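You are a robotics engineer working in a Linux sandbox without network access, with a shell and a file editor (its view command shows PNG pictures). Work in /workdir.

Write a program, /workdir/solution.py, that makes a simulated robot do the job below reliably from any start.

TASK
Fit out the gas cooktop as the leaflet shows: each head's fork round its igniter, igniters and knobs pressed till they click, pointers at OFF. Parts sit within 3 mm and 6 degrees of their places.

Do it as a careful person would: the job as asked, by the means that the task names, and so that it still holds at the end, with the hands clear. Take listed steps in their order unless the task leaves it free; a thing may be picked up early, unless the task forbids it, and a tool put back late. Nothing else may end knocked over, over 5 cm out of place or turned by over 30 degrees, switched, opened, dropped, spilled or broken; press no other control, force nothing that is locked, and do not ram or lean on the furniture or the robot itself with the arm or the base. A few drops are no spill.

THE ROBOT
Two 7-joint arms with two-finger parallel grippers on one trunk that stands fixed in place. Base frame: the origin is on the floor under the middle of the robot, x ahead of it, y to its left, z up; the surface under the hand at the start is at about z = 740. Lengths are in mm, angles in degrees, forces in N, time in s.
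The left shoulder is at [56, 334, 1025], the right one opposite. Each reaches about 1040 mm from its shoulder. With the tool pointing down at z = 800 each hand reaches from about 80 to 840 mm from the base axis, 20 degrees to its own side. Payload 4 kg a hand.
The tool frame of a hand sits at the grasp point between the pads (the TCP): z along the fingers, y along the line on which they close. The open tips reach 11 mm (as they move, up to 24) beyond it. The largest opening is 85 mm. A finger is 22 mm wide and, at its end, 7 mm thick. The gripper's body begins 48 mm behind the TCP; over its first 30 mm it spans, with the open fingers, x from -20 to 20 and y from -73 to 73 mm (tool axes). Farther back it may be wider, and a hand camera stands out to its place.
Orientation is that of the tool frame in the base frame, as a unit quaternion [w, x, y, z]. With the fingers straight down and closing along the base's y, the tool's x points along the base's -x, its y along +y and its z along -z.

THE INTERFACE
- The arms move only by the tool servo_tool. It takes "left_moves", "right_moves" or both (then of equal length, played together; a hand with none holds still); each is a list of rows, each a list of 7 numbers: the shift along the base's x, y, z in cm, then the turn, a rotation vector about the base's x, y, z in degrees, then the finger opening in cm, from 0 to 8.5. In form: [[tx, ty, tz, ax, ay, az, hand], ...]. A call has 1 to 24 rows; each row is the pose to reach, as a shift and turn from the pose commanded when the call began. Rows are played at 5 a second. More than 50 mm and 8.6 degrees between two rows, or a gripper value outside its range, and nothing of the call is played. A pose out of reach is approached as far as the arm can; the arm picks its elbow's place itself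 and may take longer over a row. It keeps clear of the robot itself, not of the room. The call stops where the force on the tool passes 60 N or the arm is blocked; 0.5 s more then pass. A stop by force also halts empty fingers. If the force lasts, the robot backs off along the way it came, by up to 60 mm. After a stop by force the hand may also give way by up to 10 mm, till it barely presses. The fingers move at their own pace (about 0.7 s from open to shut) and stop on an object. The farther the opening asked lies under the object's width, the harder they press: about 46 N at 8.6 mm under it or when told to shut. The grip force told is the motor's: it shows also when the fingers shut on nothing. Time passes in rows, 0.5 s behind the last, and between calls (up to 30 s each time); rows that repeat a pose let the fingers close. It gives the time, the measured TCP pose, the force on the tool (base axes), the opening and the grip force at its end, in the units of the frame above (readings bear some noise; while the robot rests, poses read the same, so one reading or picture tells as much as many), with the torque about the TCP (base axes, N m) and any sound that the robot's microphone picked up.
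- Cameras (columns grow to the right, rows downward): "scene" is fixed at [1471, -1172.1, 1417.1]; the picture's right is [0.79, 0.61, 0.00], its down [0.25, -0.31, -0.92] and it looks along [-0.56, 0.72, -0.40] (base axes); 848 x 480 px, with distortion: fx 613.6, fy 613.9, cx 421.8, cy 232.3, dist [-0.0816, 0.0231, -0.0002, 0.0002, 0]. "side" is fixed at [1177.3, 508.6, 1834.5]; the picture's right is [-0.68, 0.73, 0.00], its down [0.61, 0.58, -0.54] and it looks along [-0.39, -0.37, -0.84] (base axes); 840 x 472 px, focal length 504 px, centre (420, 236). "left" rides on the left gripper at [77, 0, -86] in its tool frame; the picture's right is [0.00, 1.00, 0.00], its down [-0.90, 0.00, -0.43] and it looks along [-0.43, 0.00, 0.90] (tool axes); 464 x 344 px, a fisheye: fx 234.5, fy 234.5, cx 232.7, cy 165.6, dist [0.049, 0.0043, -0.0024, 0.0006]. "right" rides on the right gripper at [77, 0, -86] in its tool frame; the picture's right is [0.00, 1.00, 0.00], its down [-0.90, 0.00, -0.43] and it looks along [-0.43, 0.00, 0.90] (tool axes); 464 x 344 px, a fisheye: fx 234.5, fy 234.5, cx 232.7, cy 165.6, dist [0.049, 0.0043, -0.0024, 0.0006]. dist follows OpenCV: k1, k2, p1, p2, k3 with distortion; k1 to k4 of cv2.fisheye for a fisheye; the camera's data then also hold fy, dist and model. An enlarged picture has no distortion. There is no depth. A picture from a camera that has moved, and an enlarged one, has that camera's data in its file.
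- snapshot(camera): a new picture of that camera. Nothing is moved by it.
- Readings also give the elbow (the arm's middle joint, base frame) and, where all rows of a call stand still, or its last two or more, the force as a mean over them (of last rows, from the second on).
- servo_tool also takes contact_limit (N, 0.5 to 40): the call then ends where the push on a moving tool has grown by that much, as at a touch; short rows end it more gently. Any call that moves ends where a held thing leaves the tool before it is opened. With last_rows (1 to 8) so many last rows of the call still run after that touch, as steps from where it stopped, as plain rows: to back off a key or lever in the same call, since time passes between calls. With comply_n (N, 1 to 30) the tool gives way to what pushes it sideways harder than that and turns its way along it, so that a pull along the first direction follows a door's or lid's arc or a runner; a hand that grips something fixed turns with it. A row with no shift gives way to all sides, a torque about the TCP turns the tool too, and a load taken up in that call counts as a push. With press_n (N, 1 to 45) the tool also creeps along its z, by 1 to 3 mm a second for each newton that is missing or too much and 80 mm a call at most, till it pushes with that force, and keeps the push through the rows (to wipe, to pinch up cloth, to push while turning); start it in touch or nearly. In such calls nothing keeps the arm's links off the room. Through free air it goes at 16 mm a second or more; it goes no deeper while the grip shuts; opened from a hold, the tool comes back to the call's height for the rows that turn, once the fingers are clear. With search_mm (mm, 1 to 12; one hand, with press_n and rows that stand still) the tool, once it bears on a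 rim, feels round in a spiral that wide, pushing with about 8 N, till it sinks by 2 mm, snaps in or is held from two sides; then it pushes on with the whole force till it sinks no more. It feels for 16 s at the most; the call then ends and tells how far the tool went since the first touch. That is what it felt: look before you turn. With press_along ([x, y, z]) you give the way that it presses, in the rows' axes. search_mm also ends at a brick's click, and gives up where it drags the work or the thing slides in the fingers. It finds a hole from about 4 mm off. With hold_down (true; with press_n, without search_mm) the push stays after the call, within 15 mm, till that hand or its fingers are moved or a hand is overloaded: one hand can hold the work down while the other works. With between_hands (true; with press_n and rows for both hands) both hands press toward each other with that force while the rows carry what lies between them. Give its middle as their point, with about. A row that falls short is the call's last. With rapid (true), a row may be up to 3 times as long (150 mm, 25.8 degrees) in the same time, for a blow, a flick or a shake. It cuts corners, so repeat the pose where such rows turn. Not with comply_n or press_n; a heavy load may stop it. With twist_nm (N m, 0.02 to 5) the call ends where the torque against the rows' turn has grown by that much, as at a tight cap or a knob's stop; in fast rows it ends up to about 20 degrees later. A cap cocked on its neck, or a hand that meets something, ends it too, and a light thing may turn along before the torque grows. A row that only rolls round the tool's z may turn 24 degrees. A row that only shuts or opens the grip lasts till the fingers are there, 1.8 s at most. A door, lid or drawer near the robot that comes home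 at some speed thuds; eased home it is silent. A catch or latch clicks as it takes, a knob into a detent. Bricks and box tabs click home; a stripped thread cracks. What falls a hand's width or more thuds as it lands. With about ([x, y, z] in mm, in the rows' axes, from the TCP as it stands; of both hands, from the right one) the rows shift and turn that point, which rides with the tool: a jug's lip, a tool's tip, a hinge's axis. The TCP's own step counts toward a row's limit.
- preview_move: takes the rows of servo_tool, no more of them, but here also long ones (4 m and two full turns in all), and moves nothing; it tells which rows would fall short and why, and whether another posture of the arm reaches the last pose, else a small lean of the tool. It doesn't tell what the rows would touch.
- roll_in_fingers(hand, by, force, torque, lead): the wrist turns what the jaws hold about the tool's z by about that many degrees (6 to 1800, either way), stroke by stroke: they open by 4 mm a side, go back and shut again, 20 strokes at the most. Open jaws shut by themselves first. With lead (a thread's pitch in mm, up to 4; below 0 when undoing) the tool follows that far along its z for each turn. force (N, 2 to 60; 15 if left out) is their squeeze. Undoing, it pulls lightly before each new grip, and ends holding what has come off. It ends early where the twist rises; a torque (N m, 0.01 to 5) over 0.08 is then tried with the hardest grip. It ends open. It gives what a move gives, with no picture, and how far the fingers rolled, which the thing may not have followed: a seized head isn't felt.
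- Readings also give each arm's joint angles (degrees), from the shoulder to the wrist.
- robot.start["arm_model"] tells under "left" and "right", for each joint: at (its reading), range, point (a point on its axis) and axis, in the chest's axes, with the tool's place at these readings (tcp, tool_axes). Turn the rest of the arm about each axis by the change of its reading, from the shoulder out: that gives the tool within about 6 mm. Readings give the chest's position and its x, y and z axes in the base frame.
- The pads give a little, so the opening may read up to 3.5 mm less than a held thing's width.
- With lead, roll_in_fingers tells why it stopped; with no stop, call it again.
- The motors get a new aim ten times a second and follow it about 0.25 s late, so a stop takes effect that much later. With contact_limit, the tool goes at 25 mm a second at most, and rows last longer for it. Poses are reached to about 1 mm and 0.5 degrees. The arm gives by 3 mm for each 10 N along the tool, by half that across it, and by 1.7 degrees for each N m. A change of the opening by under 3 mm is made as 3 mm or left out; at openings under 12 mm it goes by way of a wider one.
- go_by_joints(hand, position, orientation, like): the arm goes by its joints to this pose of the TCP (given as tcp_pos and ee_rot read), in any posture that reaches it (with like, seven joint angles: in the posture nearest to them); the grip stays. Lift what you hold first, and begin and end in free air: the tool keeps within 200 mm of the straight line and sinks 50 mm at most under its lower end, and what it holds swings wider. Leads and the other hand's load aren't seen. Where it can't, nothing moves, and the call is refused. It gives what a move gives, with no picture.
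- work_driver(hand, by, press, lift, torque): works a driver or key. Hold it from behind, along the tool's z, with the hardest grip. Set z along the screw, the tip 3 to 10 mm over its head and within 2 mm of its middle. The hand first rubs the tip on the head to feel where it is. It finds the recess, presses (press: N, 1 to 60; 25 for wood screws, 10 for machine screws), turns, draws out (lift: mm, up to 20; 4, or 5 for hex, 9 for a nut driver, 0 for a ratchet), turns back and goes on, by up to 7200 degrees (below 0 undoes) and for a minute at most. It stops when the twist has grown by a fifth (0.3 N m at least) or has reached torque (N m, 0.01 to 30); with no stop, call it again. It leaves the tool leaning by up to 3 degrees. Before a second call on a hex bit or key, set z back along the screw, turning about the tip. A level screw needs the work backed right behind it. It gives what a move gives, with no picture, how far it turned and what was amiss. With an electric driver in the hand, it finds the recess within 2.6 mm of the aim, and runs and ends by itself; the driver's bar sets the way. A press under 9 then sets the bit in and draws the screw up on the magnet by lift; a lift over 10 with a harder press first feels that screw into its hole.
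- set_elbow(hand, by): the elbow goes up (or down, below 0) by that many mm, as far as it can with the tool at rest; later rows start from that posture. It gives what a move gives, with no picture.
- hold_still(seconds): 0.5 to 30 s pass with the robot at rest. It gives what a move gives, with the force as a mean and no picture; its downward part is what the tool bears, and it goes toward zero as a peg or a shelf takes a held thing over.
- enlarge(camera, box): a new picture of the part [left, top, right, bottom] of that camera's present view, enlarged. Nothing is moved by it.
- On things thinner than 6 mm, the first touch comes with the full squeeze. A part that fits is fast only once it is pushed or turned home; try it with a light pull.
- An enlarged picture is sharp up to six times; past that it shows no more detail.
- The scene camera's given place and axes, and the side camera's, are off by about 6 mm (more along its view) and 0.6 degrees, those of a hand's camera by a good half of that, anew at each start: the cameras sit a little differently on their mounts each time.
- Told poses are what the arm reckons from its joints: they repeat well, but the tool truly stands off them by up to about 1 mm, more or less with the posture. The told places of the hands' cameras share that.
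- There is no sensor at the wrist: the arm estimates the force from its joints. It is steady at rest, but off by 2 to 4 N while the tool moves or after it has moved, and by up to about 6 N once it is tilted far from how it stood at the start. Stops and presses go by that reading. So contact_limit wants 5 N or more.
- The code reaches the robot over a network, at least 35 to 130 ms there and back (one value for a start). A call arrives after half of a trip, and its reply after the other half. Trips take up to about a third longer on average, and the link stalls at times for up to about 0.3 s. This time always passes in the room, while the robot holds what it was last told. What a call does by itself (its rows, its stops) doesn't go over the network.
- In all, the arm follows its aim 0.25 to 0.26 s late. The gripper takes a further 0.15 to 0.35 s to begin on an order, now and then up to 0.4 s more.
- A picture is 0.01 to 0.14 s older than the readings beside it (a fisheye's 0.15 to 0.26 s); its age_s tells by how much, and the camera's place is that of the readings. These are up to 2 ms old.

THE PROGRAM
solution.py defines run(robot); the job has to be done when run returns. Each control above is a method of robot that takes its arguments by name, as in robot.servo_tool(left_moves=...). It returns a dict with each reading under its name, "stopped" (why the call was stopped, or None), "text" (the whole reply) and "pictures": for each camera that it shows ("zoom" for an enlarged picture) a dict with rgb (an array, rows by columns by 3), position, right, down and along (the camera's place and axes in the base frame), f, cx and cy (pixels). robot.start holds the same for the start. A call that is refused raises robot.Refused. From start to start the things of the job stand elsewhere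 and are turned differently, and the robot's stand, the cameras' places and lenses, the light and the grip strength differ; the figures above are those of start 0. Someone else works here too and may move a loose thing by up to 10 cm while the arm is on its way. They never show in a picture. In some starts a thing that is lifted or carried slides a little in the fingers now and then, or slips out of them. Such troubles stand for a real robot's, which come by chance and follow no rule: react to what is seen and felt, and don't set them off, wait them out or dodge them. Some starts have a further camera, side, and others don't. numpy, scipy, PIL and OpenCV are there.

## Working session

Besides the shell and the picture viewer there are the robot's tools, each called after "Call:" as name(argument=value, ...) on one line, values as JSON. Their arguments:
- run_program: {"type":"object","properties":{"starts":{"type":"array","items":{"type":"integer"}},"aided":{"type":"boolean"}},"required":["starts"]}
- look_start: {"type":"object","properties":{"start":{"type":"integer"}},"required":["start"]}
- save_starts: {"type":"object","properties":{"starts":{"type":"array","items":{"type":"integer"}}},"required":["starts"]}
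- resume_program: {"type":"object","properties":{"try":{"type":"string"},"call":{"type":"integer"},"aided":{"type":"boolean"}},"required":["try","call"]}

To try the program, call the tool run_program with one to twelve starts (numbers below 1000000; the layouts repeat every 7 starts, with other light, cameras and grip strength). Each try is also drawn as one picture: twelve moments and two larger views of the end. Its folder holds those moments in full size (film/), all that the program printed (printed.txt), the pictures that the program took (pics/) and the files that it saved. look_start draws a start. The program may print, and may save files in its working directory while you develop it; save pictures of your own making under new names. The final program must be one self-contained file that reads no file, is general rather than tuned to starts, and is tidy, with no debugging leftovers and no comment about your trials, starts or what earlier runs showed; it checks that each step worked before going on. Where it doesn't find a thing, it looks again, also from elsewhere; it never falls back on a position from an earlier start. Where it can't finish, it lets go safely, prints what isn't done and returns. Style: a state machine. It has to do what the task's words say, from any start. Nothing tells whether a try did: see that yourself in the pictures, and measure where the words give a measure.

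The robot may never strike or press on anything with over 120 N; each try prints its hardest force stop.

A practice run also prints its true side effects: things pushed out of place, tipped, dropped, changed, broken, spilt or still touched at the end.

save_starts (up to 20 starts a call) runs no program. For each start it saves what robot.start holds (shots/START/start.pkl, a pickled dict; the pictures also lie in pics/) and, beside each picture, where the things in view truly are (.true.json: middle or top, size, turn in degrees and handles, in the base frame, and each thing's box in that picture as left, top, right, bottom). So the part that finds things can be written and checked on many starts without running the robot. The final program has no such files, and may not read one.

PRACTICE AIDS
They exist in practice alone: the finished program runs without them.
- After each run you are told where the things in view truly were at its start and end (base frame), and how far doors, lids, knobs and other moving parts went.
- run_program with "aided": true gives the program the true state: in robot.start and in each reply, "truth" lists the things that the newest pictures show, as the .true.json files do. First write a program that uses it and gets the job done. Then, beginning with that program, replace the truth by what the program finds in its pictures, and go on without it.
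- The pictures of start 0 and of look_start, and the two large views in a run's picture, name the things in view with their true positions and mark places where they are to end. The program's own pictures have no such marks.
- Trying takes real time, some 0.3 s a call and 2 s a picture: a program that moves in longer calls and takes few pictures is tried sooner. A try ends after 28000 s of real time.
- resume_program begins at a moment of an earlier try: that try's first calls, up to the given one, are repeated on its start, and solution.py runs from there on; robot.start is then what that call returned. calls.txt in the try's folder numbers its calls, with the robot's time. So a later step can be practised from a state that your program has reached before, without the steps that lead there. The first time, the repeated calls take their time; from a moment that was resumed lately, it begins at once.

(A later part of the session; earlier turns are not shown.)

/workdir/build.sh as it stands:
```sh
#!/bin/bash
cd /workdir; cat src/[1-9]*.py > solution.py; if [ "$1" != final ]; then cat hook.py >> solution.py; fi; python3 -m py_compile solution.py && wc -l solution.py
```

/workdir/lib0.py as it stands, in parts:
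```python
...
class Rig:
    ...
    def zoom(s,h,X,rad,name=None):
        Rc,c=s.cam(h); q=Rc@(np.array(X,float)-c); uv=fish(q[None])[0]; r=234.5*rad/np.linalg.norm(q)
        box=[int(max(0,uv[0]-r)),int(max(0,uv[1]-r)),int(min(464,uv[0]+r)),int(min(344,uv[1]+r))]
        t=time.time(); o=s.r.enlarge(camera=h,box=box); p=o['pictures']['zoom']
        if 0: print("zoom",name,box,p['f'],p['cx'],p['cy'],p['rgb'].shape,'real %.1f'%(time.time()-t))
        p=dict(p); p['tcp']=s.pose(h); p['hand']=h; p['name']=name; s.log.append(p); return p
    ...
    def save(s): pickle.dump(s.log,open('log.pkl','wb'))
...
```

```bash
cd /workdir && rm -rf old/src_034 && cp -r src old/src_034 && ./build.sh final && awk 'length>120{print FILENAME": "FNR}' solution.py; grep -n -i -E "debug|hook|pickle|open\(|truth|_log|brightness" solution.py; cp solution.py old/final_034.py; grep -n "def check" -A24 solution.py
```

```text
1983 solution.py
1920:    def check(self):
1921-        """See whether the part sits right.
1922-
1923-        A cap's edges hardly show against its burner: it is right if it sank into its recess and now covers it."""
1924-        move, arm, part, seat = self.move, self.move.arm, self.move.part, self.move.seat
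1925-        views, snapped, is_cap = self.close_up(arm, part), seat.clicks and arm.clicked, part.shape in CAPS.values()
1926-        if is_cap and seat in self.seats and move.sunk and any(view.is_dark(part) for view in views):
1927-            seat.part, part.pose = part, self.place(seat)
1928-            return self.choose_move
1929-        if self.see_placed(views) < (0.4 if snapped or is_cap else 0.6):
1930-            return self.lose(part)
1931-        if snapped and part.shape is KNOB and abs(yaw_of(self.offset())) > 3 and self.tries[part] < MOST_TRIES:
1932-            return self.turn_to_off
1933-        right = self.sits_right(2 if snapped else 1)
1934-        if lean_of(part.pose) < 3:
1935-            part.pose = upright(part.pose)
1936-        if right:
1937-            if snapped or not seat.clicks:
1938-                seat.part, part.pose = part, self.place(seat, move.turn) if snapped else part.pose
1939-            elif move.pushes:
1940-                return self.push_home
1941-        return self.choose_move
1942-
1943-    def push_home(self):
1944-        """Press a part that has not clicked yet with the finger tips, which can push harder than the grip."""
```

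Call:
run_program(starts=[411], aided=false)

```text
start 411: the program ran to its end; ended at 1261 s after 634 calls; force stops 0; side effects: none; picture: runs/034_start411/film.png
truly, at the start (base frame, mm): gas cooktop middle [689.0, -13.0, 772.0], turned 89.0 degrees; large burner head middle [825.0, -297.0, 746.0], turned 103.0 degrees; large burner cap middle [510.0, -312.0, 746.0], turned 92.0 degrees; pan grate middle [737.0, -451.0, 766.0], turned 86.0 degrees; medium burner head middle [692.0, -293.0, 746.0], turned 59.0 degrees; medium burner cap middle [611.0, 289.0, 746.0], turned 81.0 degrees; pan grate middle [509.0, -492.0, 766.0], turned 90.0 degrees; small burner head middle [595.0, -304.0, 746.0], turned 93.0 degrees; small burner cap middle [500.0, 277.0, 746.0], turned 105.0 degrees; pan grate middle [506.0, 469.0, 766.0], turned 123.0 degrees; flame ring middle [691.0, 398.0, 747.0], turned 102.0 degrees; wok ring middle [705.0, 530.0, 752.0], turned 90.0 degrees; igniter middle [785.0, 275.0, 763.0], turned 90.0 degrees; burner knob middle [869.0, 291.0, 752.0], turned 89.0 degrees; igniter middle [740.0, 275.0, 763.0], turned 90.0 degrees; burner knob middle [774.0, 344.0, 752.0], turned 84.0 degrees
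truly, at the end (base frame, mm): gas cooktop middle [689.0, -13.0, 772.0], turned 89.0 degrees; large burner head middle [604.0, -117.0, 800.0], turned 89.0 degrees; large burner cap middle [613.0, -117.0, 815.0], turned 106.0 degrees; pan grate middle [580.0, 94.0, 812.0], turned 89.0 degrees; medium burner head middle [572.0, 94.0, 800.0], turned 90.0 degrees; medium burner cap middle [580.0, 93.0, 807.0], turned 60.0 degrees; pan grate middle [611.0, -117.0, 812.0], turned 89.0 degrees; small burner head middle [772.0, 90.0, 800.0], turned 89.0 degrees; small burner cap middle [780.0, 90.0, 807.0], turned 37.0 degrees; pan grate middle [781.0, 90.0, 812.0], turned 89.0 degrees; flame ring middle [612.0, -117.0, 807.0], turned 54.0 degrees; wok ring middle [612.0, -118.0, 844.0], turned 0.0 degrees; igniter middle [747.0, 91.0, 804.0], turned 76.0 degrees; burner knob middle [848.0, -62.0, 803.0], turned 89.0 degrees; igniter middle [569.0, -117.0, 804.0], turned 56.0 degrees; burner knob middle [847.0, -124.0, 803.0], turned 89.0 degrees
The cooktop is fitted out.
```

```bash
cd /workdir && cat > t68.py <<'E'
# for each search of a try: the last two pictures before it and the first close look after it
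import sys,glob
from PIL import Image,ImageDraw
cells=[]
for d in sorted(glob.glob('runs/%s_*'%sys.argv[1])):
    L=[l.split() for l in open(d+'/calls.txt')]; L=[(int(l[0]),float(l[1]),l[3]) for l in L]
    E=[l for l in L if l[2]=='enlarge']; Z=sorted(glob.glob(d+'/pics/*zoom.png'),key=lambda f:int(f.split('/')[-1].split('_')[0])); n=0
    for k in range(1,len(E)-10):
        if E[k][1]>95 and E[k+3][0]==E[k][0]+3 and E[k-1][0]<E[k][0]-1 and E[k+4][0]>E[k][0]+4:
            n+=1; cells+=[(Z[i],'%s t%.0f'%(d[-3:],E[i][1])) for i in (k-2,k-1,k+9)]
    print(d[-3:],n,end=' | ')
W=116; im=Image.new('RGB',(W*9+24,W*((len(cells)+8)//9))); D=ImageDraw.Draw(im)
for k,(f,t) in enumerate(cells):
    x,y=k%9*W+k%9//3*12,k//9*W; im.paste(Image.open(f).convert('RGB').resize((W-2,W-2)),(x,y)); D.rectangle([x,y,x+62,y+11],fill='black'); D.text((x+1,y),t,fill='yellow')
im.save('v/s%s.png'%sys.argv[1])
E
python3 t68.py 034
```

```text
411 2 | 
```

View /workdir/v/s034.png

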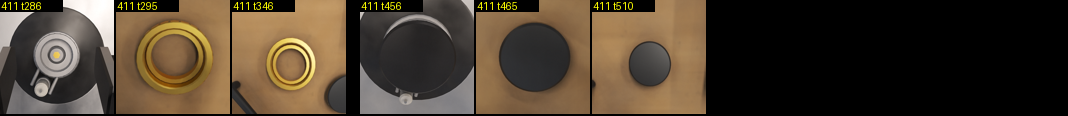

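Call:
run_program(starts=[500,501,502,503,504,505,506,507,508,509,510,511], aided=false)

```text
start 500: the program ran to its end; ended at 774 s after 486 calls; force stops 0; side effects: none; picture: runs/035_start500/film.png
truly, at the start (base frame, mm): gas cooktop middle [678.0, -9.0, 772.0], turned 85.0 degrees; large burner head middle [776.0, -307.0, 746.0], turned 95.0 degrees; large burner cap middle [468.0, -312.0, 746.0], turned 65.0 degrees; pan grate middle [748.0, -468.0, 766.0], turned 80.0 degrees; medium burner head middle [680.0, -287.0, 746.0], turned 91.0 degrees; medium burner cap middle [608.0, 303.0, 746.0], turned 84.0 degrees; pan grate middle [468.0, -485.0, 766.0], turned 95.0 degrees; small burner head middle [592.0, -313.0, 746.0], turned 106.0 degrees; small burner cap middle [501.0, 280.0, 746.0], turned 79.0 degrees; pan grate middle [493.0, 461.0, 766.0], turned 75.0 degrees; flame ring middle [666.0, 394.0, 747.0], turned 79.0 degrees; wok ring middle [693.0, 551.0, 752.0], turned 88.0 degrees; igniter middle [785.0, 275.0, 763.0], turned 90.0 degrees; burner knob middle [808.0, 335.0, 752.0], turned 63.0 degrees; igniter middle [740.0, 275.0, 763.0], turned 90.0 degrees; burner knob middle [884.0, 367.0, 752.0], turned 77.0 degrees
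truly, at the end (base frame, mm): gas cooktop middle [678.0, -9.0, 772.0], turned 85.0 degrees; large burner head middle [587.0, -106.0, 800.0], turned 85.0 degrees; large burner cap middle [596.0, -108.0, 815.0], turned 61.0 degrees; pan grate middle [577.0, 105.0, 812.0], turned 85.0 degrees; medium burner head middle [568.0, 106.0, 800.0], turned 85.0 degrees; medium burner cap middle [577.0, 105.0, 807.0], turned 59.0 degrees; pan grate middle [594.0, -107.0, 812.0], turned 85.0 degrees; small burner head middle [768.0, 90.0, 800.0], turned 85.0 degrees; small burner cap middle [776.0, 90.0, 807.0], turned 120.0 degrees; pan grate middle [776.0, 89.0, 812.0], turned 85.0 degrees; flame ring middle [596.0, -107.0, 807.0], turned 35.0 degrees; wok ring middle [595.0, -109.0, 844.0], turned -5.0 degrees; igniter middle [743.0, 91.0, 804.0], turned 77.0 degrees; burner knob middle [824.0, -191.0, 803.0], turned 85.0 degrees; igniter middle [539.0, 108.0, 804.0], turned 72.0 degrees; burner knob middle [834.0, -67.0, 803.0], turned 85.0 degrees
The cooktop is fitted out.

start 501: the program ran to its end; ended at 1007 s after 560 calls; force stops 0; side effects: none; picture: runs/035_start501/film.png
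truly, at the start (base frame, mm): gas cooktop middle [689.0, -4.0, 772.0], turned 94.0 degrees; large burner head middle [790.0, -299.0, 746.0], turned 67.0 degrees; large burner cap middle [455.0, -300.0, 746.0], turned 90.0 degrees; pan grate middle [769.0, -465.0, 766.0], turned 84.0 degrees; medium burner head middle [678.0, -313.0, 746.0], turned 109.0 degrees; medium burner cap middle [624.0, 306.0, 746.0], turned 81.0 degrees; pan grate middle [493.0, -469.0, 766.0], turned 83.0 degrees; small burner head middle [586.0, -303.0, 746.0], turned 94.0 degrees; small burner cap middle [445.0, 297.0, 746.0], turned 78.0 degrees; pan grate middle [489.0, 478.0, 766.0], turned 96.0 degrees; flame ring middle [699.0, 395.0, 747.0], turned 86.0 degrees; wok ring middle [683.0, 542.0, 752.0], turned 104.0 degrees; igniter middle [785.0, 275.0, 763.0], turned 90.0 degrees; burner knob middle [856.0, 340.0, 752.0], turned 74.0 degrees; igniter middle [740.0, 275.0, 763.0], turned 90.0 degrees; burner knob middle [773.0, 422.0, 752.0], turned 90.0 degrees
truly, at the end (base frame, mm): gas cooktop middle [689.0, -4.0, 772.0], turned 94.0 degrees; large burner head middle [613.0, -115.0, 801.0], turned 94.0 degrees; large burner cap middle [622.0, -115.0, 816.0], turned 104.0 degrees; pan grate middle [622.0, -114.0, 812.0], turned 94.0 degrees; medium burner head middle [563.0, 92.0, 800.0], turned 93.0 degrees; medium burner cap middle [572.0, 92.0, 807.0], turned 65.0 degrees; pan grate middle [571.0, 93.0, 812.0], turned 95.0 degrees; small burner head middle [762.0, 106.0, 800.0], turned 95.0 degrees; small burner cap middle [770.0, 107.0, 807.0], turned 135.0 degrees; pan grate middle [772.0, 107.0, 812.0], turned 94.0 degrees; flame ring middle [622.0, -114.0, 808.0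], turned 35.0 degrees; wok ring middle [622.0, -115.0, 844.0], turned 4.0 degrees; igniter middle [738.0, 104.0, 804.0], turned 75.0 degrees; burner knob middle [861.0, -162.0, 803.0], turned 94.0 degrees; igniter middle [579.0, -118.0, 804.0], turned 57.0 degrees; burner knob middle [852.0, -39.0, 803.0], turned 94.0 degrees
The cooktop is fitted out.

start 502: the program ran to its end; ended at 881 s after 525 calls; force stops 0; side effects: none; picture: runs/035_start502/film.png
truly, at the start (base frame, mm): gas cooktop middle [689.0, -13.0, 772.0], turned 89.0 degrees; large burner head middle [825.0, -297.0, 746.0], turned 103.0 degrees; large burner cap middle [510.0, -312.0, 746.0], turned 92.0 degrees; pan grate middle [737.0, -451.0, 766.0], turned 86.0 degrees; medium burner head middle [692.0, -293.0, 746.0], turned 59.0 degrees; medium burner cap middle [611.0, 289.0, 746.0], turned 81.0 degrees; pan grate middle [509.0, -492.0, 766.0], turned 90.0 degrees; small burner head middle [595.0, -304.0, 746.0], turned 93.0 degrees; small burner cap middle [500.0, 277.0, 746.0], turned 105.0 degrees; pan grate middle [506.0, 469.0, 766.0], turned 123.0 degrees; flame ring middle [691.0, 398.0, 747.0], turned 102.0 degrees; wok ring middle [705.0, 530.0, 752.0], turned 90.0 degrees; igniter middle [785.0, 275.0, 763.0], turned 90.0 degrees; burner knob middle [869.0, 291.0, 752.0], turned 89.0 degrees; igniter middle [740.0, 275.0, 763.0], turned 90.0 degrees; burner knob middle [774.0, 344.0, 752.0], turned 84.0 degrees
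truly, at the end (base frame, mm): gas cooktop middle [689.0, -13.0, 772.0], turned 89.0 degrees; large burner head middle [604.0, -117.0, 800.0], turned 89.0 degrees; large burner cap middle [613.0, -117.0, 815.0], turned 122.0 degrees; pan grate middle [580.0, 93.0, 812.0], turned 89.0 degrees; medium burner head middle [572.0, 93.0, 800.0], turned 89.0 degrees; medium burner cap middle [580.0, 93.0, 807.0], turned 60.0 degrees; pan grate middle [612.0, -118.0, 812.0], turned 89.0 degrees; small burner head middle [772.0, 91.0, 800.0], turned 89.0 degrees; small burner cap middle [780.0, 91.0, 807.0], turned 145.0 degrees; pan grate middle [781.0, 90.0, 812.0], turned 89.0 degrees; flame ring middle [613.0, -117.0, 807.0], turned 57.0 degrees; wok ring middle [614.0, -117.0, 844.0], turned 0.0 degrees; igniter middle [747.0, 91.0, 804.0], turned 75.0 degrees; burner knob middle [848.0, -62.0, 803.0], turned 89.0 degrees; igniter middle [569.0, -117.0, 804.0], turned 56.0 degrees; burner knob middle [846.0, -186.0, 803.0], turned 86.0 degrees
The cooktop is fitted out.

start 503: the program ran to its end; ended at 948 s after 548 calls; force stops 0; side effects: none; picture: runs/035_start503/film.png
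truly, at the start (base frame, mm): gas cooktop middle [692.0, -5.0, 772.0], turned 94.0 degrees; large burner head middle [781.0, -295.0, 746.0], turned 84.0 degrees; large burner cap middle [481.0, -295.0, 746.0], turned 101.0 degrees; pan grate middle [764.0, -466.0, 766.0], turned 69.0 degrees; medium burner head middle [683.0, -290.0, 746.0], turned 81.0 degrees; medium burner cap middle [639.0, 282.0, 746.0], turned 98.0 degrees; pan grate middle [466.0, -464.0, 766.0], turned 71.0 degrees; small burner head middle [583.0, -281.0, 746.0], turned 95.0 degrees; small burner cap middle [563.0, 305.0, 746.0], turned 73.0 degrees; pan grate middle [513.0, 445.0, 766.0], turned 93.0 degrees; flame ring middle [682.0, 372.0, 747.0], turned 62.0 degrees; wok ring middle [698.0, 537.0, 752.0], turned 90.0 degrees; igniter middle [785.0, 275.0, 763.0], turned 90.0 degrees; burner knob middle [896.0, 294.0, 752.0], turned 77.0 degrees; igniter middle [740.0, 275.0, 763.0], turned 90.0 degrees; burner knob middle [768.0, 405.0, 752.0], turned 119.0 degrees
truly, at the end (base frame, mm): gas cooktop middle [692.0, -5.0, 772.0], turned 94.0 degrees; large burner head middle [616.0, -115.0, 800.0], turned 94.0 degrees; large burner cap middle [624.0, -114.0, 815.0], turned 95.0 degrees; pan grate middle [624.0, -114.0, 812.0], turned 94.0 degrees; medium burner head middle [566.0, 92.0, 800.0], turned 94.0 degrees; medium burner cap middle [574.0, 93.0, 807.0], turned 92.0 degrees; pan grate middle [575.0, 93.0, 812.0], turned 94.0 degrees; small burner head middle [766.0, 106.0, 800.0], turned 94.0 degrees; small burner cap middle [774.0, 107.0, 807.0], turned 97.0 degrees; pan grate middle [775.0, 106.0, 812.0], turned 94.0 degrees; flame ring middle [624.0, -115.0, 807.0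], turned 26.0 degrees; wok ring middle [625.0, -114.0, 844.0], turned 5.0 degrees; igniter middle [741.0, 104.0, 804.0], turned 80.0 degrees; burner knob middle [855.0, -39.0, 803.0], turned 93.0 degrees; igniter middle [582.0, -118.0, 804.0], turned 55.0 degrees; burner knob middle [863.0, -163.0, 803.0], turned 95.0 degrees
The cooktop is fitted out.

start 504: the program ran to its end; ended at 778 s after 473 calls; force stops 0; side effects: none; picture: runs/035_start504/film.png
truly, at the start (base frame, mm): gas cooktop middle [657.0, -15.0, 772.0], turned 88.0 degrees; large burner head middle [782.0, -295.0, 746.0], turned 94.0 degrees; large burner cap middle [490.0, -304.0, 746.0], turned 82.0 degrees; pan grate middle [820.0, -466.0, 766.0], turned 65.0 degrees; medium burner head middle [683.0, -296.0, 746.0], turned 101.0 degrees; medium burner cap middle [635.0, 284.0, 746.0], turned 75.0 degrees; pan grate middle [552.0, -503.0, 766.0], turned 100.0 degrees; small burner head middle [577.0, -328.0, 746.0], turned 95.0 degrees; small burner cap middle [484.0, 268.0, 746.0], turned 57.0 degrees; pan grate middle [510.0, 477.0, 766.0], turned 102.0 degrees; flame ring middle [725.0, 337.0, 747.0], turned 86.0 degrees; wok ring middle [696.0, 563.0, 752.0], turned 89.0 degrees; igniter middle [785.0, 275.0, 763.0], turned 90.0 degrees; burner knob middle [868.0, 309.0, 752.0], turned 93.0 degrees; igniter middle [740.0, 275.0, 763.0], turned 90.0 degrees; burner knob middle [903.0, 394.0, 752.0], turned 86.0 degrees
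truly, at the end (base frame, mm): gas cooktop middle [657.0, -15.0, 772.0], turned 88.0 degrees; large burner head middle [570.0, -117.0, 801.0], turned 91.0 degrees; large burner cap middle [579.0, -118.0, 816.0], turned 66.0 degrees; pan grate middle [579.0, -117.0, 812.0], turned 89.0 degrees; medium burner head middle [542.0, 93.0, 800.0], turned 88.0 degrees; medium burner cap middle [550.0, 94.0, 807.0], turned 43.0 degrees; pan grate middle [550.0, 93.0, 812.0], turned 88.0 degrees; small burner head middle [741.0, 88.0, 800.0], turned 88.0 degrees; small burner cap middle [750.0, 88.0, 807.0], turned 101.0 degrees; pan grate middle [750.0, 87.0, 812.0], turned 88.0 degrees; flame ring middle [579.0, -118.0, 808.0], turned -10.0 degrees; wok ring middle [579.0, -117.0, 844.0], turned -2.0 degrees; igniter middle [512.0, 94.0, 804.0], turned 70.0 degrees; burner knob middle [815.0, -66.0, 803.0], turned 88.0 degrees; igniter middle [717.0, 88.0, 804.0], turned 75.0 degrees; burner knob middle [813.0, -128.0, 803.0], turned 89.0 degrees
The cooktop is fitted out.

start 505: the program ran to its end; ended at 805 s after 487 calls; force stops 0; side effects: none; picture: runs/035_start505/film.png
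truly, at the start (base frame, mm): gas cooktop middle [655.0, 12.0, 772.0], turned 90.0 degrees; large burner head middle [805.0, -306.0, 746.0], turned 78.0 degrees; large burner cap middle [412.0, -279.0, 746.0], turned 80.0 degrees; pan grate middle [769.0, -488.0, 766.0], turned 79.0 degrees; medium burner head middle [682.0, -275.0, 746.0], turned 87.0 degrees; medium burner cap middle [608.0, 322.0, 746.0], turned 74.0 degrees; pan grate middle [478.0, -460.0, 766.0], turned 98.0 degrees; small burner head middle [581.0, -260.0, 746.0], turned 95.0 degrees; small burner cap middle [514.0, 290.0, 746.0], turned 106.0 degrees; pan grate middle [450.0, 458.0, 766.0], turned 90.0 degrees; flame ring middle [693.0, 380.0, 747.0], turned 97.0 degrees; wok ring middle [664.0, 495.0, 752.0], turned 85.0 degrees; igniter middle [785.0, 275.0, 763.0], turned 90.0 degrees; burner knob middle [909.0, 331.0, 752.0], turned 88.0 degrees; igniter middle [740.0, 275.0, 763.0], turned 90.0 degrees; burner knob middle [786.0, 337.0, 752.0], turned 92.0 degrees
truly, at the end (base frame, mm): gas cooktop middle [655.0, 12.0, 772.0], turned 90.0 degrees; large burner head middle [572.0, -93.0, 801.0], turned 91.0 degrees; large burner cap middle [581.0, -92.0, 816.0], turned 144.0 degrees; pan grate middle [581.0, -92.0, 812.0], turned 90.0 degrees; medium burner head middle [537.0, 118.0, 800.0], turned 89.0 degrees; medium burner cap middle [546.0, 118.0, 807.0], turned 53.0 degrees; pan grate middle [546.0, 117.0, 812.0], turned 90.0 degrees; small burner head middle [737.0, 118.0, 800.0], turned 90.0 degrees; small burner cap middle [746.0, 118.0, 807.0], turned 126.0 degrees; pan grate middle [746.0, 117.0, 812.0], turned 90.0 degrees; flame ring middle [581.0, -93.0, 808.0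], turned 68.0 degrees; wok ring middle [581.0, -93.0, 844.0], turned 0.0 degrees; igniter middle [507.0, 117.0, 804.0], turned 71.0 degrees; burner knob middle [815.0, -95.0, 803.0], turned 90.0 degrees; igniter middle [537.0, -93.0, 804.0], turned 57.0 degrees; burner knob middle [815.0, -157.0, 803.0], turned 90.0 degrees
The cooktop is fitted out.

start 506: the program ran to its end; ended at 757 s after 467 calls; force stops 0; side effects: none; picture: runs/035_start506/film.png
truly, at the start (base frame, mm): gas cooktop middle [666.0, -10.0, 772.0], turned 90.0 degrees; large burner head middle [783.0, -316.0, 746.0], turned 81.0 degrees; large burner cap middle [419.0, -288.0, 746.0], turned 97.0 degrees; pan grate middle [779.0, -477.0, 766.0], turned 79.0 degrees; medium burner head middle [679.0, -315.0, 746.0], turned 83.0 degrees; medium burner cap middle [631.0, 280.0, 746.0], turned 82.0 degrees; pan grate middle [478.0, -443.0, 766.0], turned 96.0 degrees; small burner head middle [564.0, -283.0, 746.0], turned 104.0 degrees; small burner cap middle [454.0, 258.0, 746.0], turned 91.0 degrees; pan grate middle [484.0, 453.0, 766.0], turned 93.0 degrees; flame ring middle [707.0, 362.0, 747.0], turned 88.0 degrees; wok ring middle [696.0, 489.0, 752.0], turned 96.0 degrees; igniter middle [785.0, 275.0, 763.0], turned 90.0 degrees; burner knob middle [914.0, 274.0, 752.0], turned 81.0 degrees; igniter middle [740.0, 275.0, 763.0], turned 90.0 degrees; burner knob middle [857.0, 432.0, 752.0], turned 88.0 degrees
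truly, at the end (base frame, mm): gas cooktop middle [666.0, -10.0, 772.0], turned 90.0 degrees; large burner head middle [583.0, -115.0, 800.0], turned 90.0 degrees; large burner cap middle [591.0, -115.0, 815.0], turned -163.0 degrees; pan grate middle [592.0, -115.0, 812.0], turned 90.0 degrees; medium burner head middle [547.0, 95.0, 800.0], turned 90.0 degrees; medium burner cap middle [556.0, 94.0, 807.0], turned 72.0 degrees; pan grate middle [555.0, 94.0, 812.0], turned 90.0 degrees; small burner head middle [747.0, 96.0, 800.0], turned 90.0 degrees; small burner cap middle [756.0, 96.0, 807.0], turned 147.0 degrees; pan grate middle [755.0, 95.0, 812.0], turned 90.0 degrees; flame ring middle [591.0, -115.0, 807.0], turned 43.0 degrees; wok ring middle [592.0, -115.0, 844.0], turned 0.0 degrees; igniter middle [722.0, 95.0, 804.0], turned 76.0 degrees; burner knob middle [826.0, -55.0, 803.0], turned 90.0 degrees; igniter middle [517.0, 94.0, 804.0], turned 67.0 degrees; burner knob middle [827.0, -179.0, 803.0], turned 93.0 degrees
The cooktop is fitted out.

start 507: the program ran to its end; ended at 946 s after 528 calls; force stops 0; side effects: none; picture: runs/035_start507/film.png
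truly, at the start (base frame, mm): gas cooktop middle [678.0, -9.0, 772.0], turned 85.0 degrees; large burner head middle [776.0, -307.0, 746.0], turned 95.0 degrees; large burner cap middle [468.0, -312.0, 746.0], turned 65.0 degrees; pan grate middle [748.0, -468.0, 766.0], turned 80.0 degrees; medium burner head middle [680.0, -287.0, 746.0], turned 91.0 degrees; medium burner cap middle [608.0, 303.0, 746.0], turned 84.0 degrees; pan grate middle [468.0, -485.0, 766.0], turned 95.0 degrees; small burner head middle [592.0, -313.0, 746.0], turned 106.0 degrees; small burner cap middle [501.0, 280.0, 746.0], turned 79.0 degrees; pan grate middle [493.0, 461.0, 766.0], turned 75.0 degrees; flame ring middle [666.0, 394.0, 747.0], turned 79.0 degrees; wok ring middle [693.0, 551.0, 752.0], turned 88.0 degrees; igniter middle [785.0, 275.0, 763.0], turned 90.0 degrees; burner knob middle [808.0, 335.0, 752.0], turned 63.0 degrees; igniter middle [740.0, 275.0, 763.0], turned 90.0 degrees; burner knob middle [884.0, 367.0, 752.0], turned 77.0 degrees
truly, at the end (base frame, mm): gas cooktop middle [678.0, -9.0, 772.0], turned 85.0 degrees; large burner head middle [586.0, -106.0, 800.0], turned 86.0 degrees; large burner cap middle [596.0, -107.0, 815.0], turned 45.0 degrees; pan grate middle [577.0, 105.0, 812.0], turned 85.0 degrees; medium burner head middle [568.0, 106.0, 801.0], turned 82.0 degrees; medium burner cap middle [577.0, 105.0, 808.0], turned 60.0 degrees; pan grate middle [594.0, -106.0, 812.0], turned 85.0 degrees; small burner head middle [767.0, 90.0, 800.0], turned 85.0 degrees; small burner cap middle [775.0, 89.0, 807.0], turned 120.0 degrees; pan grate middle [777.0, 89.0, 812.0], turned 85.0 degrees; flame ring middle [595.0, -107.0, 807.0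], turned 15.0 degrees; wok ring middle [594.0, -107.0, 844.0], turned -5.0 degrees; igniter middle [743.0, 91.0, 804.0], turned 77.0 degrees; burner knob middle [824.0, -191.0, 803.0], turned 85.0 degrees; igniter middle [552.0, -104.0, 804.0], turned 57.0 degrees; burner knob middle [834.0, -67.0, 803.0], turned 84.0 degrees
The cooktop is fitted out.

start 508: the program ran to its end; ended at 1167 s after 613 calls; force stops 0; side effects: none; picture: runs/035_start508/film.png
truly, at the start (base frame, mm): gas cooktop middle [689.0, -4.0, 772.0], turned 94.0 degrees; large burner head middle [790.0, -299.0, 746.0], turned 67.0 degrees; large burner cap middle [455.0, -300.0, 746.0], turned 90.0 degrees; pan grate middle [769.0, -465.0, 766.0], turned 84.0 degrees; medium burner head middle [678.0, -313.0, 746.0], turned 109.0 degrees; medium burner cap middle [624.0, 306.0, 746.0], turned 81.0 degrees; pan grate middle [493.0, -469.0, 766.0], turned 83.0 degrees; small burner head middle [586.0, -303.0, 746.0], turned 94.0 degrees; small burner cap middle [445.0, 297.0, 746.0], turned 78.0 degrees; pan grate middle [489.0, 478.0, 766.0], turned 96.0 degrees; flame ring middle [699.0, 395.0, 747.0], turned 86.0 degrees; wok ring middle [683.0, 542.0, 752.0], turned 104.0 degrees; igniter middle [785.0, 275.0, 763.0], turned 90.0 degrees; burner knob middle [856.0, 340.0, 752.0], turned 74.0 degrees; igniter middle [740.0, 275.0, 763.0], turned 90.0 degrees; burner knob middle [773.0, 422.0, 752.0], turned 90.0 degrees
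truly, at the end (base frame, mm): gas cooktop middle [689.0, -4.0, 772.0], turned 94.0 degrees; large burner head middle [613.0, -115.0, 800.0], turned 94.0 degrees; large burner cap middle [622.0, -115.0, 815.0], turned 124.0 degrees; pan grate middle [622.0, -114.0, 812.0], turned 94.0 degrees; medium burner head middle [563.0, 92.0, 800.0], turned 93.0 degrees; medium burner cap middle [571.0, 92.0, 807.0], turned 65.0 degrees; pan grate middle [571.0, 91.0, 812.0], turned 94.0 degrees; small burner head middle [763.0, 106.0, 801.0], turned 98.0 degrees; small burner cap middle [771.0, 108.0, 808.0], turned 132.0 degrees; pan grate middle [772.0, 107.0, 812.0], turned 94.0 degrees; flame ring middle [622.0, -115.0, 807.0], turned 45.0 degrees; wok ring middle [622.0, -115.0, 844.0], turned 4.0 degrees; igniter middle [738.0, 104.0, 804.0], turned 76.0 degrees; burner knob middle [856.0, -100.0, 803.0], turned 94.0 degrees; igniter middle [533.0, 89.0, 804.0], turned 71.0 degrees; burner knob middle [852.0, -39.0, 803.0], turned 95.0 degrees
The cooktop is fitted out.

start 509: the program ran to its end; ended at 978 s after 560 calls; force stops 0; side effects: none; picture: runs/035_start509/film.png
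truly, at the start (base frame, mm): gas cooktop middle [689.0, -13.0, 772.0], turned 89.0 degrees; large burner head middle [825.0, -297.0, 746.0], turned 103.0 degrees; large burner cap middle [510.0, -312.0, 746.0], turned 92.0 degrees; pan grate middle [737.0, -451.0, 766.0], turned 86.0 degrees; medium burner head middle [692.0, -293.0, 746.0], turned 59.0 degrees; medium burner cap middle [611.0, 289.0, 746.0], turned 81.0 degrees; pan grate middle [509.0, -492.0, 766.0], turned 90.0 degrees; small burner head middle [595.0, -304.0, 746.0], turned 93.0 degrees; small burner cap middle [500.0, 277.0, 746.0], turned 105.0 degrees; pan grate middle [506.0, 469.0, 766.0], turned 123.0 degrees; flame ring middle [691.0, 398.0, 747.0], turned 102.0 degrees; wok ring middle [705.0, 530.0, 752.0], turned 90.0 degrees; igniter middle [785.0, 275.0, 763.0], turned 90.0 degrees; burner knob middle [869.0, 291.0, 752.0], turned 89.0 degrees; igniter middle [740.0, 275.0, 763.0], turned 90.0 degrees; burner knob middle [774.0, 344.0, 752.0], turned 84.0 degrees
truly, at the end (base frame, mm): gas cooktop middle [689.0, -13.0, 772.0], turned 89.0 degrees; large burner head middle [604.0, -117.0, 800.0], turned 89.0 degrees; large burner cap middle [612.0, -118.0, 815.0], turned 112.0 degrees; pan grate middle [580.0, 93.0, 812.0], turned 89.0 degrees; medium burner head middle [572.0, 94.0, 800.0], turned 88.0 degrees; medium burner cap middle [580.0, 94.0, 807.0], turned 70.0 degrees; pan grate middle [611.0, -117.0, 812.0], turned 89.0 degrees; small burner head middle [772.0, 91.0, 800.0], turned 89.0 degrees; small burner cap middle [781.0, 90.0, 807.0], turned 139.0 degrees; pan grate middle [781.0, 89.0, 812.0], turned 89.0 degrees; flame ring middle [612.0, -118.0, 807.0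], turned 56.0 degrees; wok ring middle [612.0, -117.0, 844.0], turned -1.0 degrees; igniter middle [747.0, 91.0, 804.0], turned 75.0 degrees; burner knob middle [848.0, -62.0, 803.0], turned 87.0 degrees; igniter middle [569.0, -117.0, 804.0], turned 63.0 degrees; burner knob middle [847.0, -124.0, 803.0], turned 89.0 degrees
The cooktop is fitted out.

start 510: the program ran to its end; ended at 872 s after 521 calls; force stops 0; side effects: none; picture: runs/035_start510/film.png
truly, at the start (base frame, mm): gas cooktop middle [692.0, -5.0, 772.0], turned 94.0 degrees; large burner head middle [781.0, -295.0, 746.0], turned 84.0 degrees; large burner cap middle [481.0, -295.0, 746.0], turned 101.0 degrees; pan grate middle [764.0, -466.0, 766.0], turned 69.0 degrees; medium burner head middle [683.0, -290.0, 746.0], turned 81.0 degrees; medium burner cap middle [639.0, 282.0, 746.0], turned 98.0 degrees; pan grate middle [466.0, -464.0, 766.0], turned 71.0 degrees; small burner head middle [583.0, -281.0, 746.0], turned 95.0 degrees; small burner cap middle [563.0, 305.0, 746.0], turned 73.0 degrees; pan grate middle [513.0, 445.0, 766.0], turned 93.0 degrees; flame ring middle [682.0, 372.0, 747.0], turned 62.0 degrees; wok ring middle [698.0, 537.0, 752.0], turned 90.0 degrees; igniter middle [785.0, 275.0, 763.0], turned 90.0 degrees; burner knob middle [896.0, 294.0, 752.0], turned 77.0 degrees; igniter middle [740.0, 275.0, 763.0], turned 90.0 degrees; burner knob middle [768.0, 405.0, 752.0], turned 119.0 degrees
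truly, at the end (base frame, mm): gas cooktop middle [692.0, -5.0, 772.0], turned 94.0 degrees; large burner head middle [616.0, -115.0, 800.0], turned 93.0 degrees; large burner cap middle [625.0, -114.0, 815.0], turned 85.0 degrees; pan grate middle [624.0, -114.0, 812.0], turned 94.0 degrees; medium burner head middle [566.0, 92.0, 800.0], turned 93.0 degrees; medium burner cap middle [575.0, 93.0, 807.0], turned 87.0 degrees; pan grate middle [574.0, 92.0, 812.0], turned 94.0 degrees; small burner head middle [766.0, 106.0, 800.0], turned 94.0 degrees; small burner cap middle [775.0, 106.0, 807.0], turned 92.0 degrees; pan grate middle [774.0, 106.0, 812.0], turned 94.0 degrees; flame ring middle [625.0, -115.0, 807.0], turned 20.0 degrees; wok ring middle [625.0, -114.0, 844.0], turned 4.0 degrees; igniter middle [741.0, 104.0, 804.0], turned 81.0 degrees; burner knob middle [855.0, -39.0, 803.0], turned 94.0 degrees; igniter middle [537.0, 90.0, 804.0], turned 70.0 degrees; burner knob middle [863.0, -163.0, 803.0], turned 93.0 degrees
The cooktop is fitted out.

start 511: the program ran to its end; ended at 773 s after 470 calls; force stops 0; side effects: none; picture: runs/035_start511/film.png
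truly, at the start (base frame, mm): gas cooktop middle [657.0, -15.0, 772.0], turned 88.0 degrees; large burner head middle [782.0, -295.0, 746.0], turned 94.0 degrees; large burner cap middle [490.0, -304.0, 746.0], turned 82.0 degrees; pan grate middle [820.0, -466.0, 766.0], turned 65.0 degrees; medium burner head middle [683.0, -296.0, 746.0], turned 101.0 degrees; medium burner cap middle [635.0, 284.0, 746.0], turned 75.0 degrees; pan grate middle [552.0, -503.0, 766.0], turned 100.0 degrees; small burner head middle [577.0, -328.0, 746.0], turned 95.0 degrees; small burner cap middle [484.0, 268.0, 746.0], turned 57.0 degrees; pan grate middle [510.0, 477.0, 766.0], turned 102.0 degrees; flame ring middle [725.0, 337.0, 747.0], turned 86.0 degrees; wok ring middle [696.0, 563.0, 752.0], turned 89.0 degrees; igniter middle [785.0, 275.0, 763.0], turned 90.0 degrees; burner knob middle [868.0, 309.0, 752.0], turned 93.0 degrees; igniter middle [740.0, 275.0, 763.0], turned 90.0 degrees; burner knob middle [903.0, 394.0, 752.0], turned 86.0 degrees
truly, at the end (base frame, mm): gas cooktop middle [657.0, -15.0, 772.0], turned 88.0 degrees; large burner head middle [570.0, -117.0, 800.0], turned 88.0 degrees; large burner cap middle [579.0, -117.0, 815.0], turned 85.0 degrees; pan grate middle [579.0, -117.0, 812.0], turned 88.0 degrees; medium burner head middle [541.0, 93.0, 801.0], turned 92.0 degrees; medium burner cap middle [550.0, 94.0, 808.0], turned 53.0 degrees; pan grate middle [549.0, 93.0, 812.0], turned 88.0 degrees; small burner head middle [741.0, 88.0, 800.0], turned 89.0 degrees; small burner cap middle [749.0, 88.0, 807.0], turned 97.0 degrees; pan grate middle [750.0, 87.0, 812.0], turned 88.0 degrees; flame ring middle [579.0, -117.0, 807.0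], turned 4.0 degrees; wok ring middle [579.0, -117.0, 844.0], turned -1.0 degrees; igniter middle [536.0, -116.0, 804.0], turned 54.0 degrees; burner knob middle [815.0, -66.0, 803.0], turned 86.0 degrees; igniter middle [717.0, 88.0, 804.0], turned 74.0 degrees; burner knob middle [813.0, -128.0, 803.0], turned 88.0 degrees
The cooktop is fitted out.
```

```bash
cd /workdir && cmp solution.py old/final_034.py && echo same && python3 t68.py 035; cat t60.py; cat t61.py; ls
```

```text
same
500 0 | 501 1 | 502 1 | 503 2 | 504 0 | 505 1 | 506 0 | 507 2 | 508 2 | 509 2 | 510 1 | 511 0 | import sys,glob
for s in range(400,412):
    L=[l.split() for l in open(f'runs/033_start{s}/calls.txt')]
    L=[(int(l[0]),float(l[1]),l[3]) for l in L]
    runs=[];i=0
    while i<len(L):
        j=i
        while j<len(L) and L[j][2]=='enlarge': j+=1
        if j-i>=4 and L[i][1]>95: runs.append((L[i][0],round(L[i][1]),j-i))
        i=max(j,i+1)
    print(s,runs)
import numpy as np
# start: cooktop (x,y,yaw), then the end poses listed by the tool
D={
300:((692,-5,94),dict(lh=(616,-115,95),mh=(567,92,93),sh=(766,106,94)),[(625,-115),(574,92),(774,106),(625,-115)],[(624,-115,94),(574,93,94),(774,106,94),(625,-114,4)],[(741,104),(582,-118)],[(855,-39,94),(863,-163,94)]),
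301:((657,-15,88),dict(lh=(571,-117,88),mh=(542,94,89),sh=(742,88,88)),[(579,-118),(550,94),(750,88),(579,-117)],[(579,-117,89),(550,93,88),(750,87,88),(579,-117,-2)],[(717,88),(536,-116)],[(815,-66,88),(813,-128,87)]),
302:((655,12,90),dict(lh=(572,-93,90),mh=(537,118,90),sh=(737,118,90)),[(581,-93),(545,118),(746,117),(581,-93)],[(580,-92,90),(545,117,90),(746,117,90),(581,-93,0)],[(712,117),(507,117)],[(815,-95,90),(815,-33,90)]),
303:((666,-10,90),dict(lh=(583,-115,90),mh=(547,95,91),sh=(747,96,90)),[(591,-115),(555,95),(756,95),(592,-116)],[(592,-115,90),(555,95,90),(756,95,90),(591,-116,0)],[(722,95),(548,-116)],[(826,-117,89),(827,-179,94)]),
304:((678,-9,85),dict(lh=(587,-107,86),mh=(569,105,84),sh=(768,89,86)),[(597,-107),(578,104),(777,89),(596,-107)],[(577,105,85),(595,-107,85),(776,88,85),(595,-108,-5)],[(743,91),(552,-104)],[(824,-191,85),(834,-67,83)]),
305:((689,-4,94),dict(lh=(613,-115,94),mh=(563,92,93),sh=(762,106,94)),[(622,-115),(571,92),(771,106),(623,-114)],[(622,-114,94),(571,92,94),(771,106,94),(622,-115,4)],[(533,89),(579,-118)],[(856,-100,95),(852,-39,94)]),
306:((689,-13,89),dict(lh=(604,-117,89),mh=(572,93,90),sh=(772,90,89)),[(613,-118),(581,94),(781,90),(612,-117)],[(580,93,89),(612,-117,89),(781,90,89),(612,-117,-1)],[(747,91),(569,-117)],[(848,-62,88),(847,-124,89)]),
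307:((692,-5,94),dict(lh=(616,-115,93),mh=(567,92,94),sh=(766,106,93)),[(625,-115),(575,92),(774,107),(625,-114)],[(624,-114,94),(575,92,94),(775,106,94),(625,-115,4)],[(741,104),(537,90)],[(855,-39,94),(863,-163,94)]),
308:((657,-15,88),dict(lh=(570,-117,84),mh=(541,94,88),sh=(741,88,89)),[(578,-118),(549,93),(750,88),(579,-118)],[(579,-117,88),(550,93,88),(751,87,88),(579,-118,-2)],[(717,88),(536,-116)],[(815,-66,89),(813,-128,88)]),
309:((655,12,90),dict(lh=(572,-93,90),mh=(537,117,92),sh=(737,117,88)),[(580,-92),(545,117),(745,116),(581,-93)],[(580,-92,90),(546,118,90),(746,118,90),(581,-93,0)],[(507,117),(537,-93)],[(815,-95,90),(815,-157,90)]),
310:((666,-10,90),dict(lh=(583,-115,90),mh=(547,95,90),sh=(747,95,91)),[(592,-115),(555,94),(755,96),(592,-116)],[(592,-115,90),(555,94,90),(754,95,90),(592,-116,0)],[(722,95),(548,-116)],[(826,-55,90),(827,-179,91)]),
311:((678,-9,85),dict(lh=(586,-106,86),mh=(569,106,84),sh=(768,89,85)),[(595,-107),(576,105),(777,89),(595,-107)],[(577,105,85),(594,-108,85),(776,89,85),(595,-108,-5)],[(743,91),(539,108)],[(824,-191,85),(834,-67,84)]),
}
B=[(-105,75,31),(105,110,26),(105,-90,21)];S=[(-171,-160),(-109,-160),(-47,-160)]
for s,(c,h,caps,gr,ig,kn) in D.items():
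    P=[];A=[]
    for (x,y,r),p in zip(B,h.values()): P.append(([(x,y+8.5)],p[:2]));A.append(p[2]-c[2])
    P+=[([b[:2] for b in B],p[:2]) for p in caps+gr]; A+=[(p[2]-c[2]+45)%90-45 for p in gr]
    P+=[([(x,y+r+12) for x,y,r in B],p) for p in ig]
    P+=[(S,p[:2]) for p in kn]; A+=[p[2]-c[2] for p in kn]
    best=9e9
    for d in np.arange(-.5,.51,.05):   # the listed yaw is rounded to a degree
        a=np.radians(c[2]+d);R=np.array([[np.cos(a),-np.sin(a)],[np.sin(a),np.cos(a)]])
        e=[np.linalg.norm(np.array(q)@R.T+c[:2]-p,axis=1).min() for q,p in P]
        if np.mean(np.square(e))<best: best=np.mean(np.square(e));m=max(e)
    print(s,'max offset %.1f mm'%m,'max turn',max(np.abs(A)))
__pycache__
build.sh
dev.py
dr.py
dropbuild.sh
e70.py
e71.py
e72.py
ed.py
ex.sh
exp
flipbuild.sh
g.sh
geo.py
hook.py
lib0.py
mont.py
mv.sh
odd.sh
old
p.py
pics
runs
shots
sm.sh
solution.py
src
st1.py
start0
t.py
t1.py
t10.py
t11.py
t12.py
t2.py
t20.py
t21.py
t22.py
t23.py
t24.py
t25.py
t3.py
t30.py
t31.py
t32.py
t33.py
t34.py
t35.py
t36.py
t37.py
t38.py
t39.py
t4.py
t40.py
t41.py
t42.py
t43.py
t44.py
t45.py
t46.py
t47.py
t48.py
t49.py
t5.py
t50.py
t51.py
t52.py
t53.py
t54.py
t55.py
t56.py
t57.py
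t58.py
t6.py
t60.py
t61.py
t62.py
t63.py
t64.py
t65.py
t66.py
t67.py
t68.py
t7.py
t8.py
t9.py
tr.py
truth.py
v
vw.py
```

View /workdir/v/s035.png

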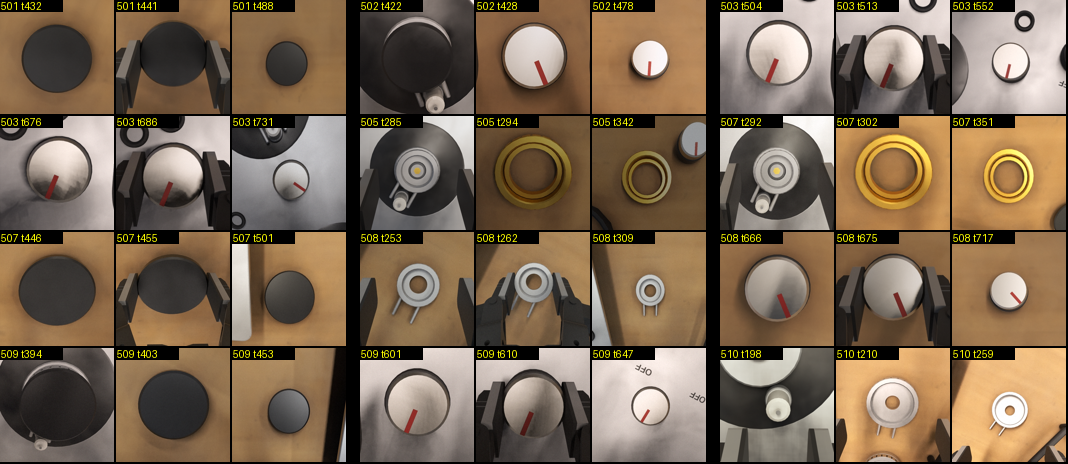

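```bash
cd /workdir && cat t68.py; for s in $(seq 500 511); do echo "== $s $(wc -l < runs/035_start$s/calls.txt) calls"; cat runs/035_start$s/printed.txt; done; ls runs/035_start500; python3 -c "
from PIL import Image; print(Image.open('v/s035.png').size)"
```

```text
# for each search of a try: the last two pictures before it and the first close look after it
import sys,glob
from PIL import Image,ImageDraw
cells=[]
for d in sorted(glob.glob('runs/%s_*'%sys.argv[1])):
    L=[l.split() for l in open(d+'/calls.txt')]; L=[(int(l[0]),float(l[1]),l[3]) for l in L]
    E=[l for l in L if l[2]=='enlarge']; Z=sorted(glob.glob(d+'/pics/*zoom.png'),key=lambda f:int(f.split('/')[-1].split('_')[0])); n=0
    for k in range(1,len(E)-10):
        if E[k][1]>95 and E[k+3][0]==E[k][0]+3 and E[k-1][0]<E[k][0]-1 and E[k+4][0]>E[k][0]+4:
            n+=1; cells+=[(Z[i],'%s t%.0f'%(d[-3:],E[i][1])) for i in (k-2,k-1,k+9)]
    print(d[-3:],n,end=' | ')
W=116; im=Image.new('RGB',(W*9+24,W*((len(cells)+8)//9))); D=ImageDraw.Draw(im)
for k,(f,t) in enumerate(cells):
    x,y=k%9*W+k%9//3*12,k//9*W; im.paste(Image.open(f).convert('RGB').resize((W-2,W-2)),(x,y)); D.rectangle([x,y,x+62,y+11],fill='black'); D.text((x+1,y),t,fill='yellow')
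im.save('v/s%s.png'%sys.argv[1])
== 500 486 calls
The cooktop is fitted out.
== 501 560 calls
The cooktop is fitted out.
== 502 525 calls
The cooktop is fitted out.
== 503 548 calls
The cooktop is fitted out.
== 504 473 calls
The cooktop is fitted out.
== 505 487 calls
The cooktop is fitted out.
== 506 467 calls
The cooktop is fitted out.
== 507 528 calls
The cooktop is fitted out.
== 508 613 calls
The cooktop is fitted out.
== 509 560 calls
The cooktop is fitted out.
== 510 521 calls
The cooktop is fitted out.
== 511 470 calls
The cooktop is fitted out.
calls.txt
film
film.png
pics
printed.txt
solution.py
(1068, 464)
```

```bash
cd /workdir && awk '$2>=500 && $2<=530' runs/035_start503/calls.txt | cut -c1-220; echo; awk '$2>=298 && $2<=330' runs/035_start507/calls.txt | cut -c1-220; ls runs/035_start500/film; python3 - <<'E'
from PIL import Image
import glob
for f in sorted(glob.glob('/workdir/runs/035_start500/film/*')): print(f, Image.open(f).size)
print(Image.open('/workdir/runs/035_start500/film.png').size)
E
```

```text
313 504.0 s servo_tool
314 504.1 s enlarge
315 505.8 s servo_tool
316 507.1 s servo_tool
317 509.1 s servo_tool
318 510.5 s servo_tool
319 512.6 s servo_tool
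320 512.7 s enlarge
321 514.1 s servo_tool
322 515.5 s servo_tool
323 517.3 s servo_tool
324 520.2 s servo_tool
325 520.3 s enlarge
326 520.4 s enlarge
327 520.4 s enlarge
328 520.5 s enlarge
329 523.3 s servo_tool
330 523.4 s enlarge
331 523.5 s enlarge
332 523.6 s enlarge
333 523.6 s enlarge
334 523.7 s enlarge

177 298.4 s servo_tool
178 301.5 s servo_tool
179 301.6 s enlarge
180 303.6 s servo_tool
181 305.0 s servo_tool
182 306.4 s servo_tool
183 308.2 s servo_tool
184 309.8 s servo_tool
185 311.1 s servo_tool
186 312.9 s servo_tool
187 316.0 s servo_tool
188 316.1 s enlarge
189 316.3 s enlarge
190 316.4 s enlarge
191 316.7 s enlarge
192 319.8 s servo_tool
193 319.9 s enlarge
194 320.1 s enlarge
195 320.3 s enlarge
196 320.4 s enlarge
197 320.6 s enlarge
00_0s.png
01_31s.png
02_79s.png
03_109s.png
04_139s.png
05_174s.png
06_245s.png
07_309s.png
08_386s.png
09_482s.png
10_669s.png
11_774s.png
/workdir/runs/035_start500/film/00_0s.png (640, 400)
/workdir/runs/035_start500/film/01_31s.png (640, 400)
/workdir/runs/035_start500/film/02_79s.png (640, 400)
/workdir/runs/035_start500/film/03_109s.png (640, 400)
/workdir/runs/035_start500/film/04_139s.png (640, 400)
/workdir/runs/035_start500/film/05_174s.png (640, 400)
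/workdir/runs/035_start500/film/06_245s.png (640, 400)
/workdir/runs/035_start500/film/07_309s.png (640, 400)
/workdir/runs/035_start500/film/08_386s.png (640, 400)
/workdir/runs/035_start500/film/09_482s.png (640, 400)
/workdir/runs/035_start500/film/10_669s.png (640, 400)
/workdir/runs/035_start500/film/11_774s.png (640, 400)
(1280, 1000)
```

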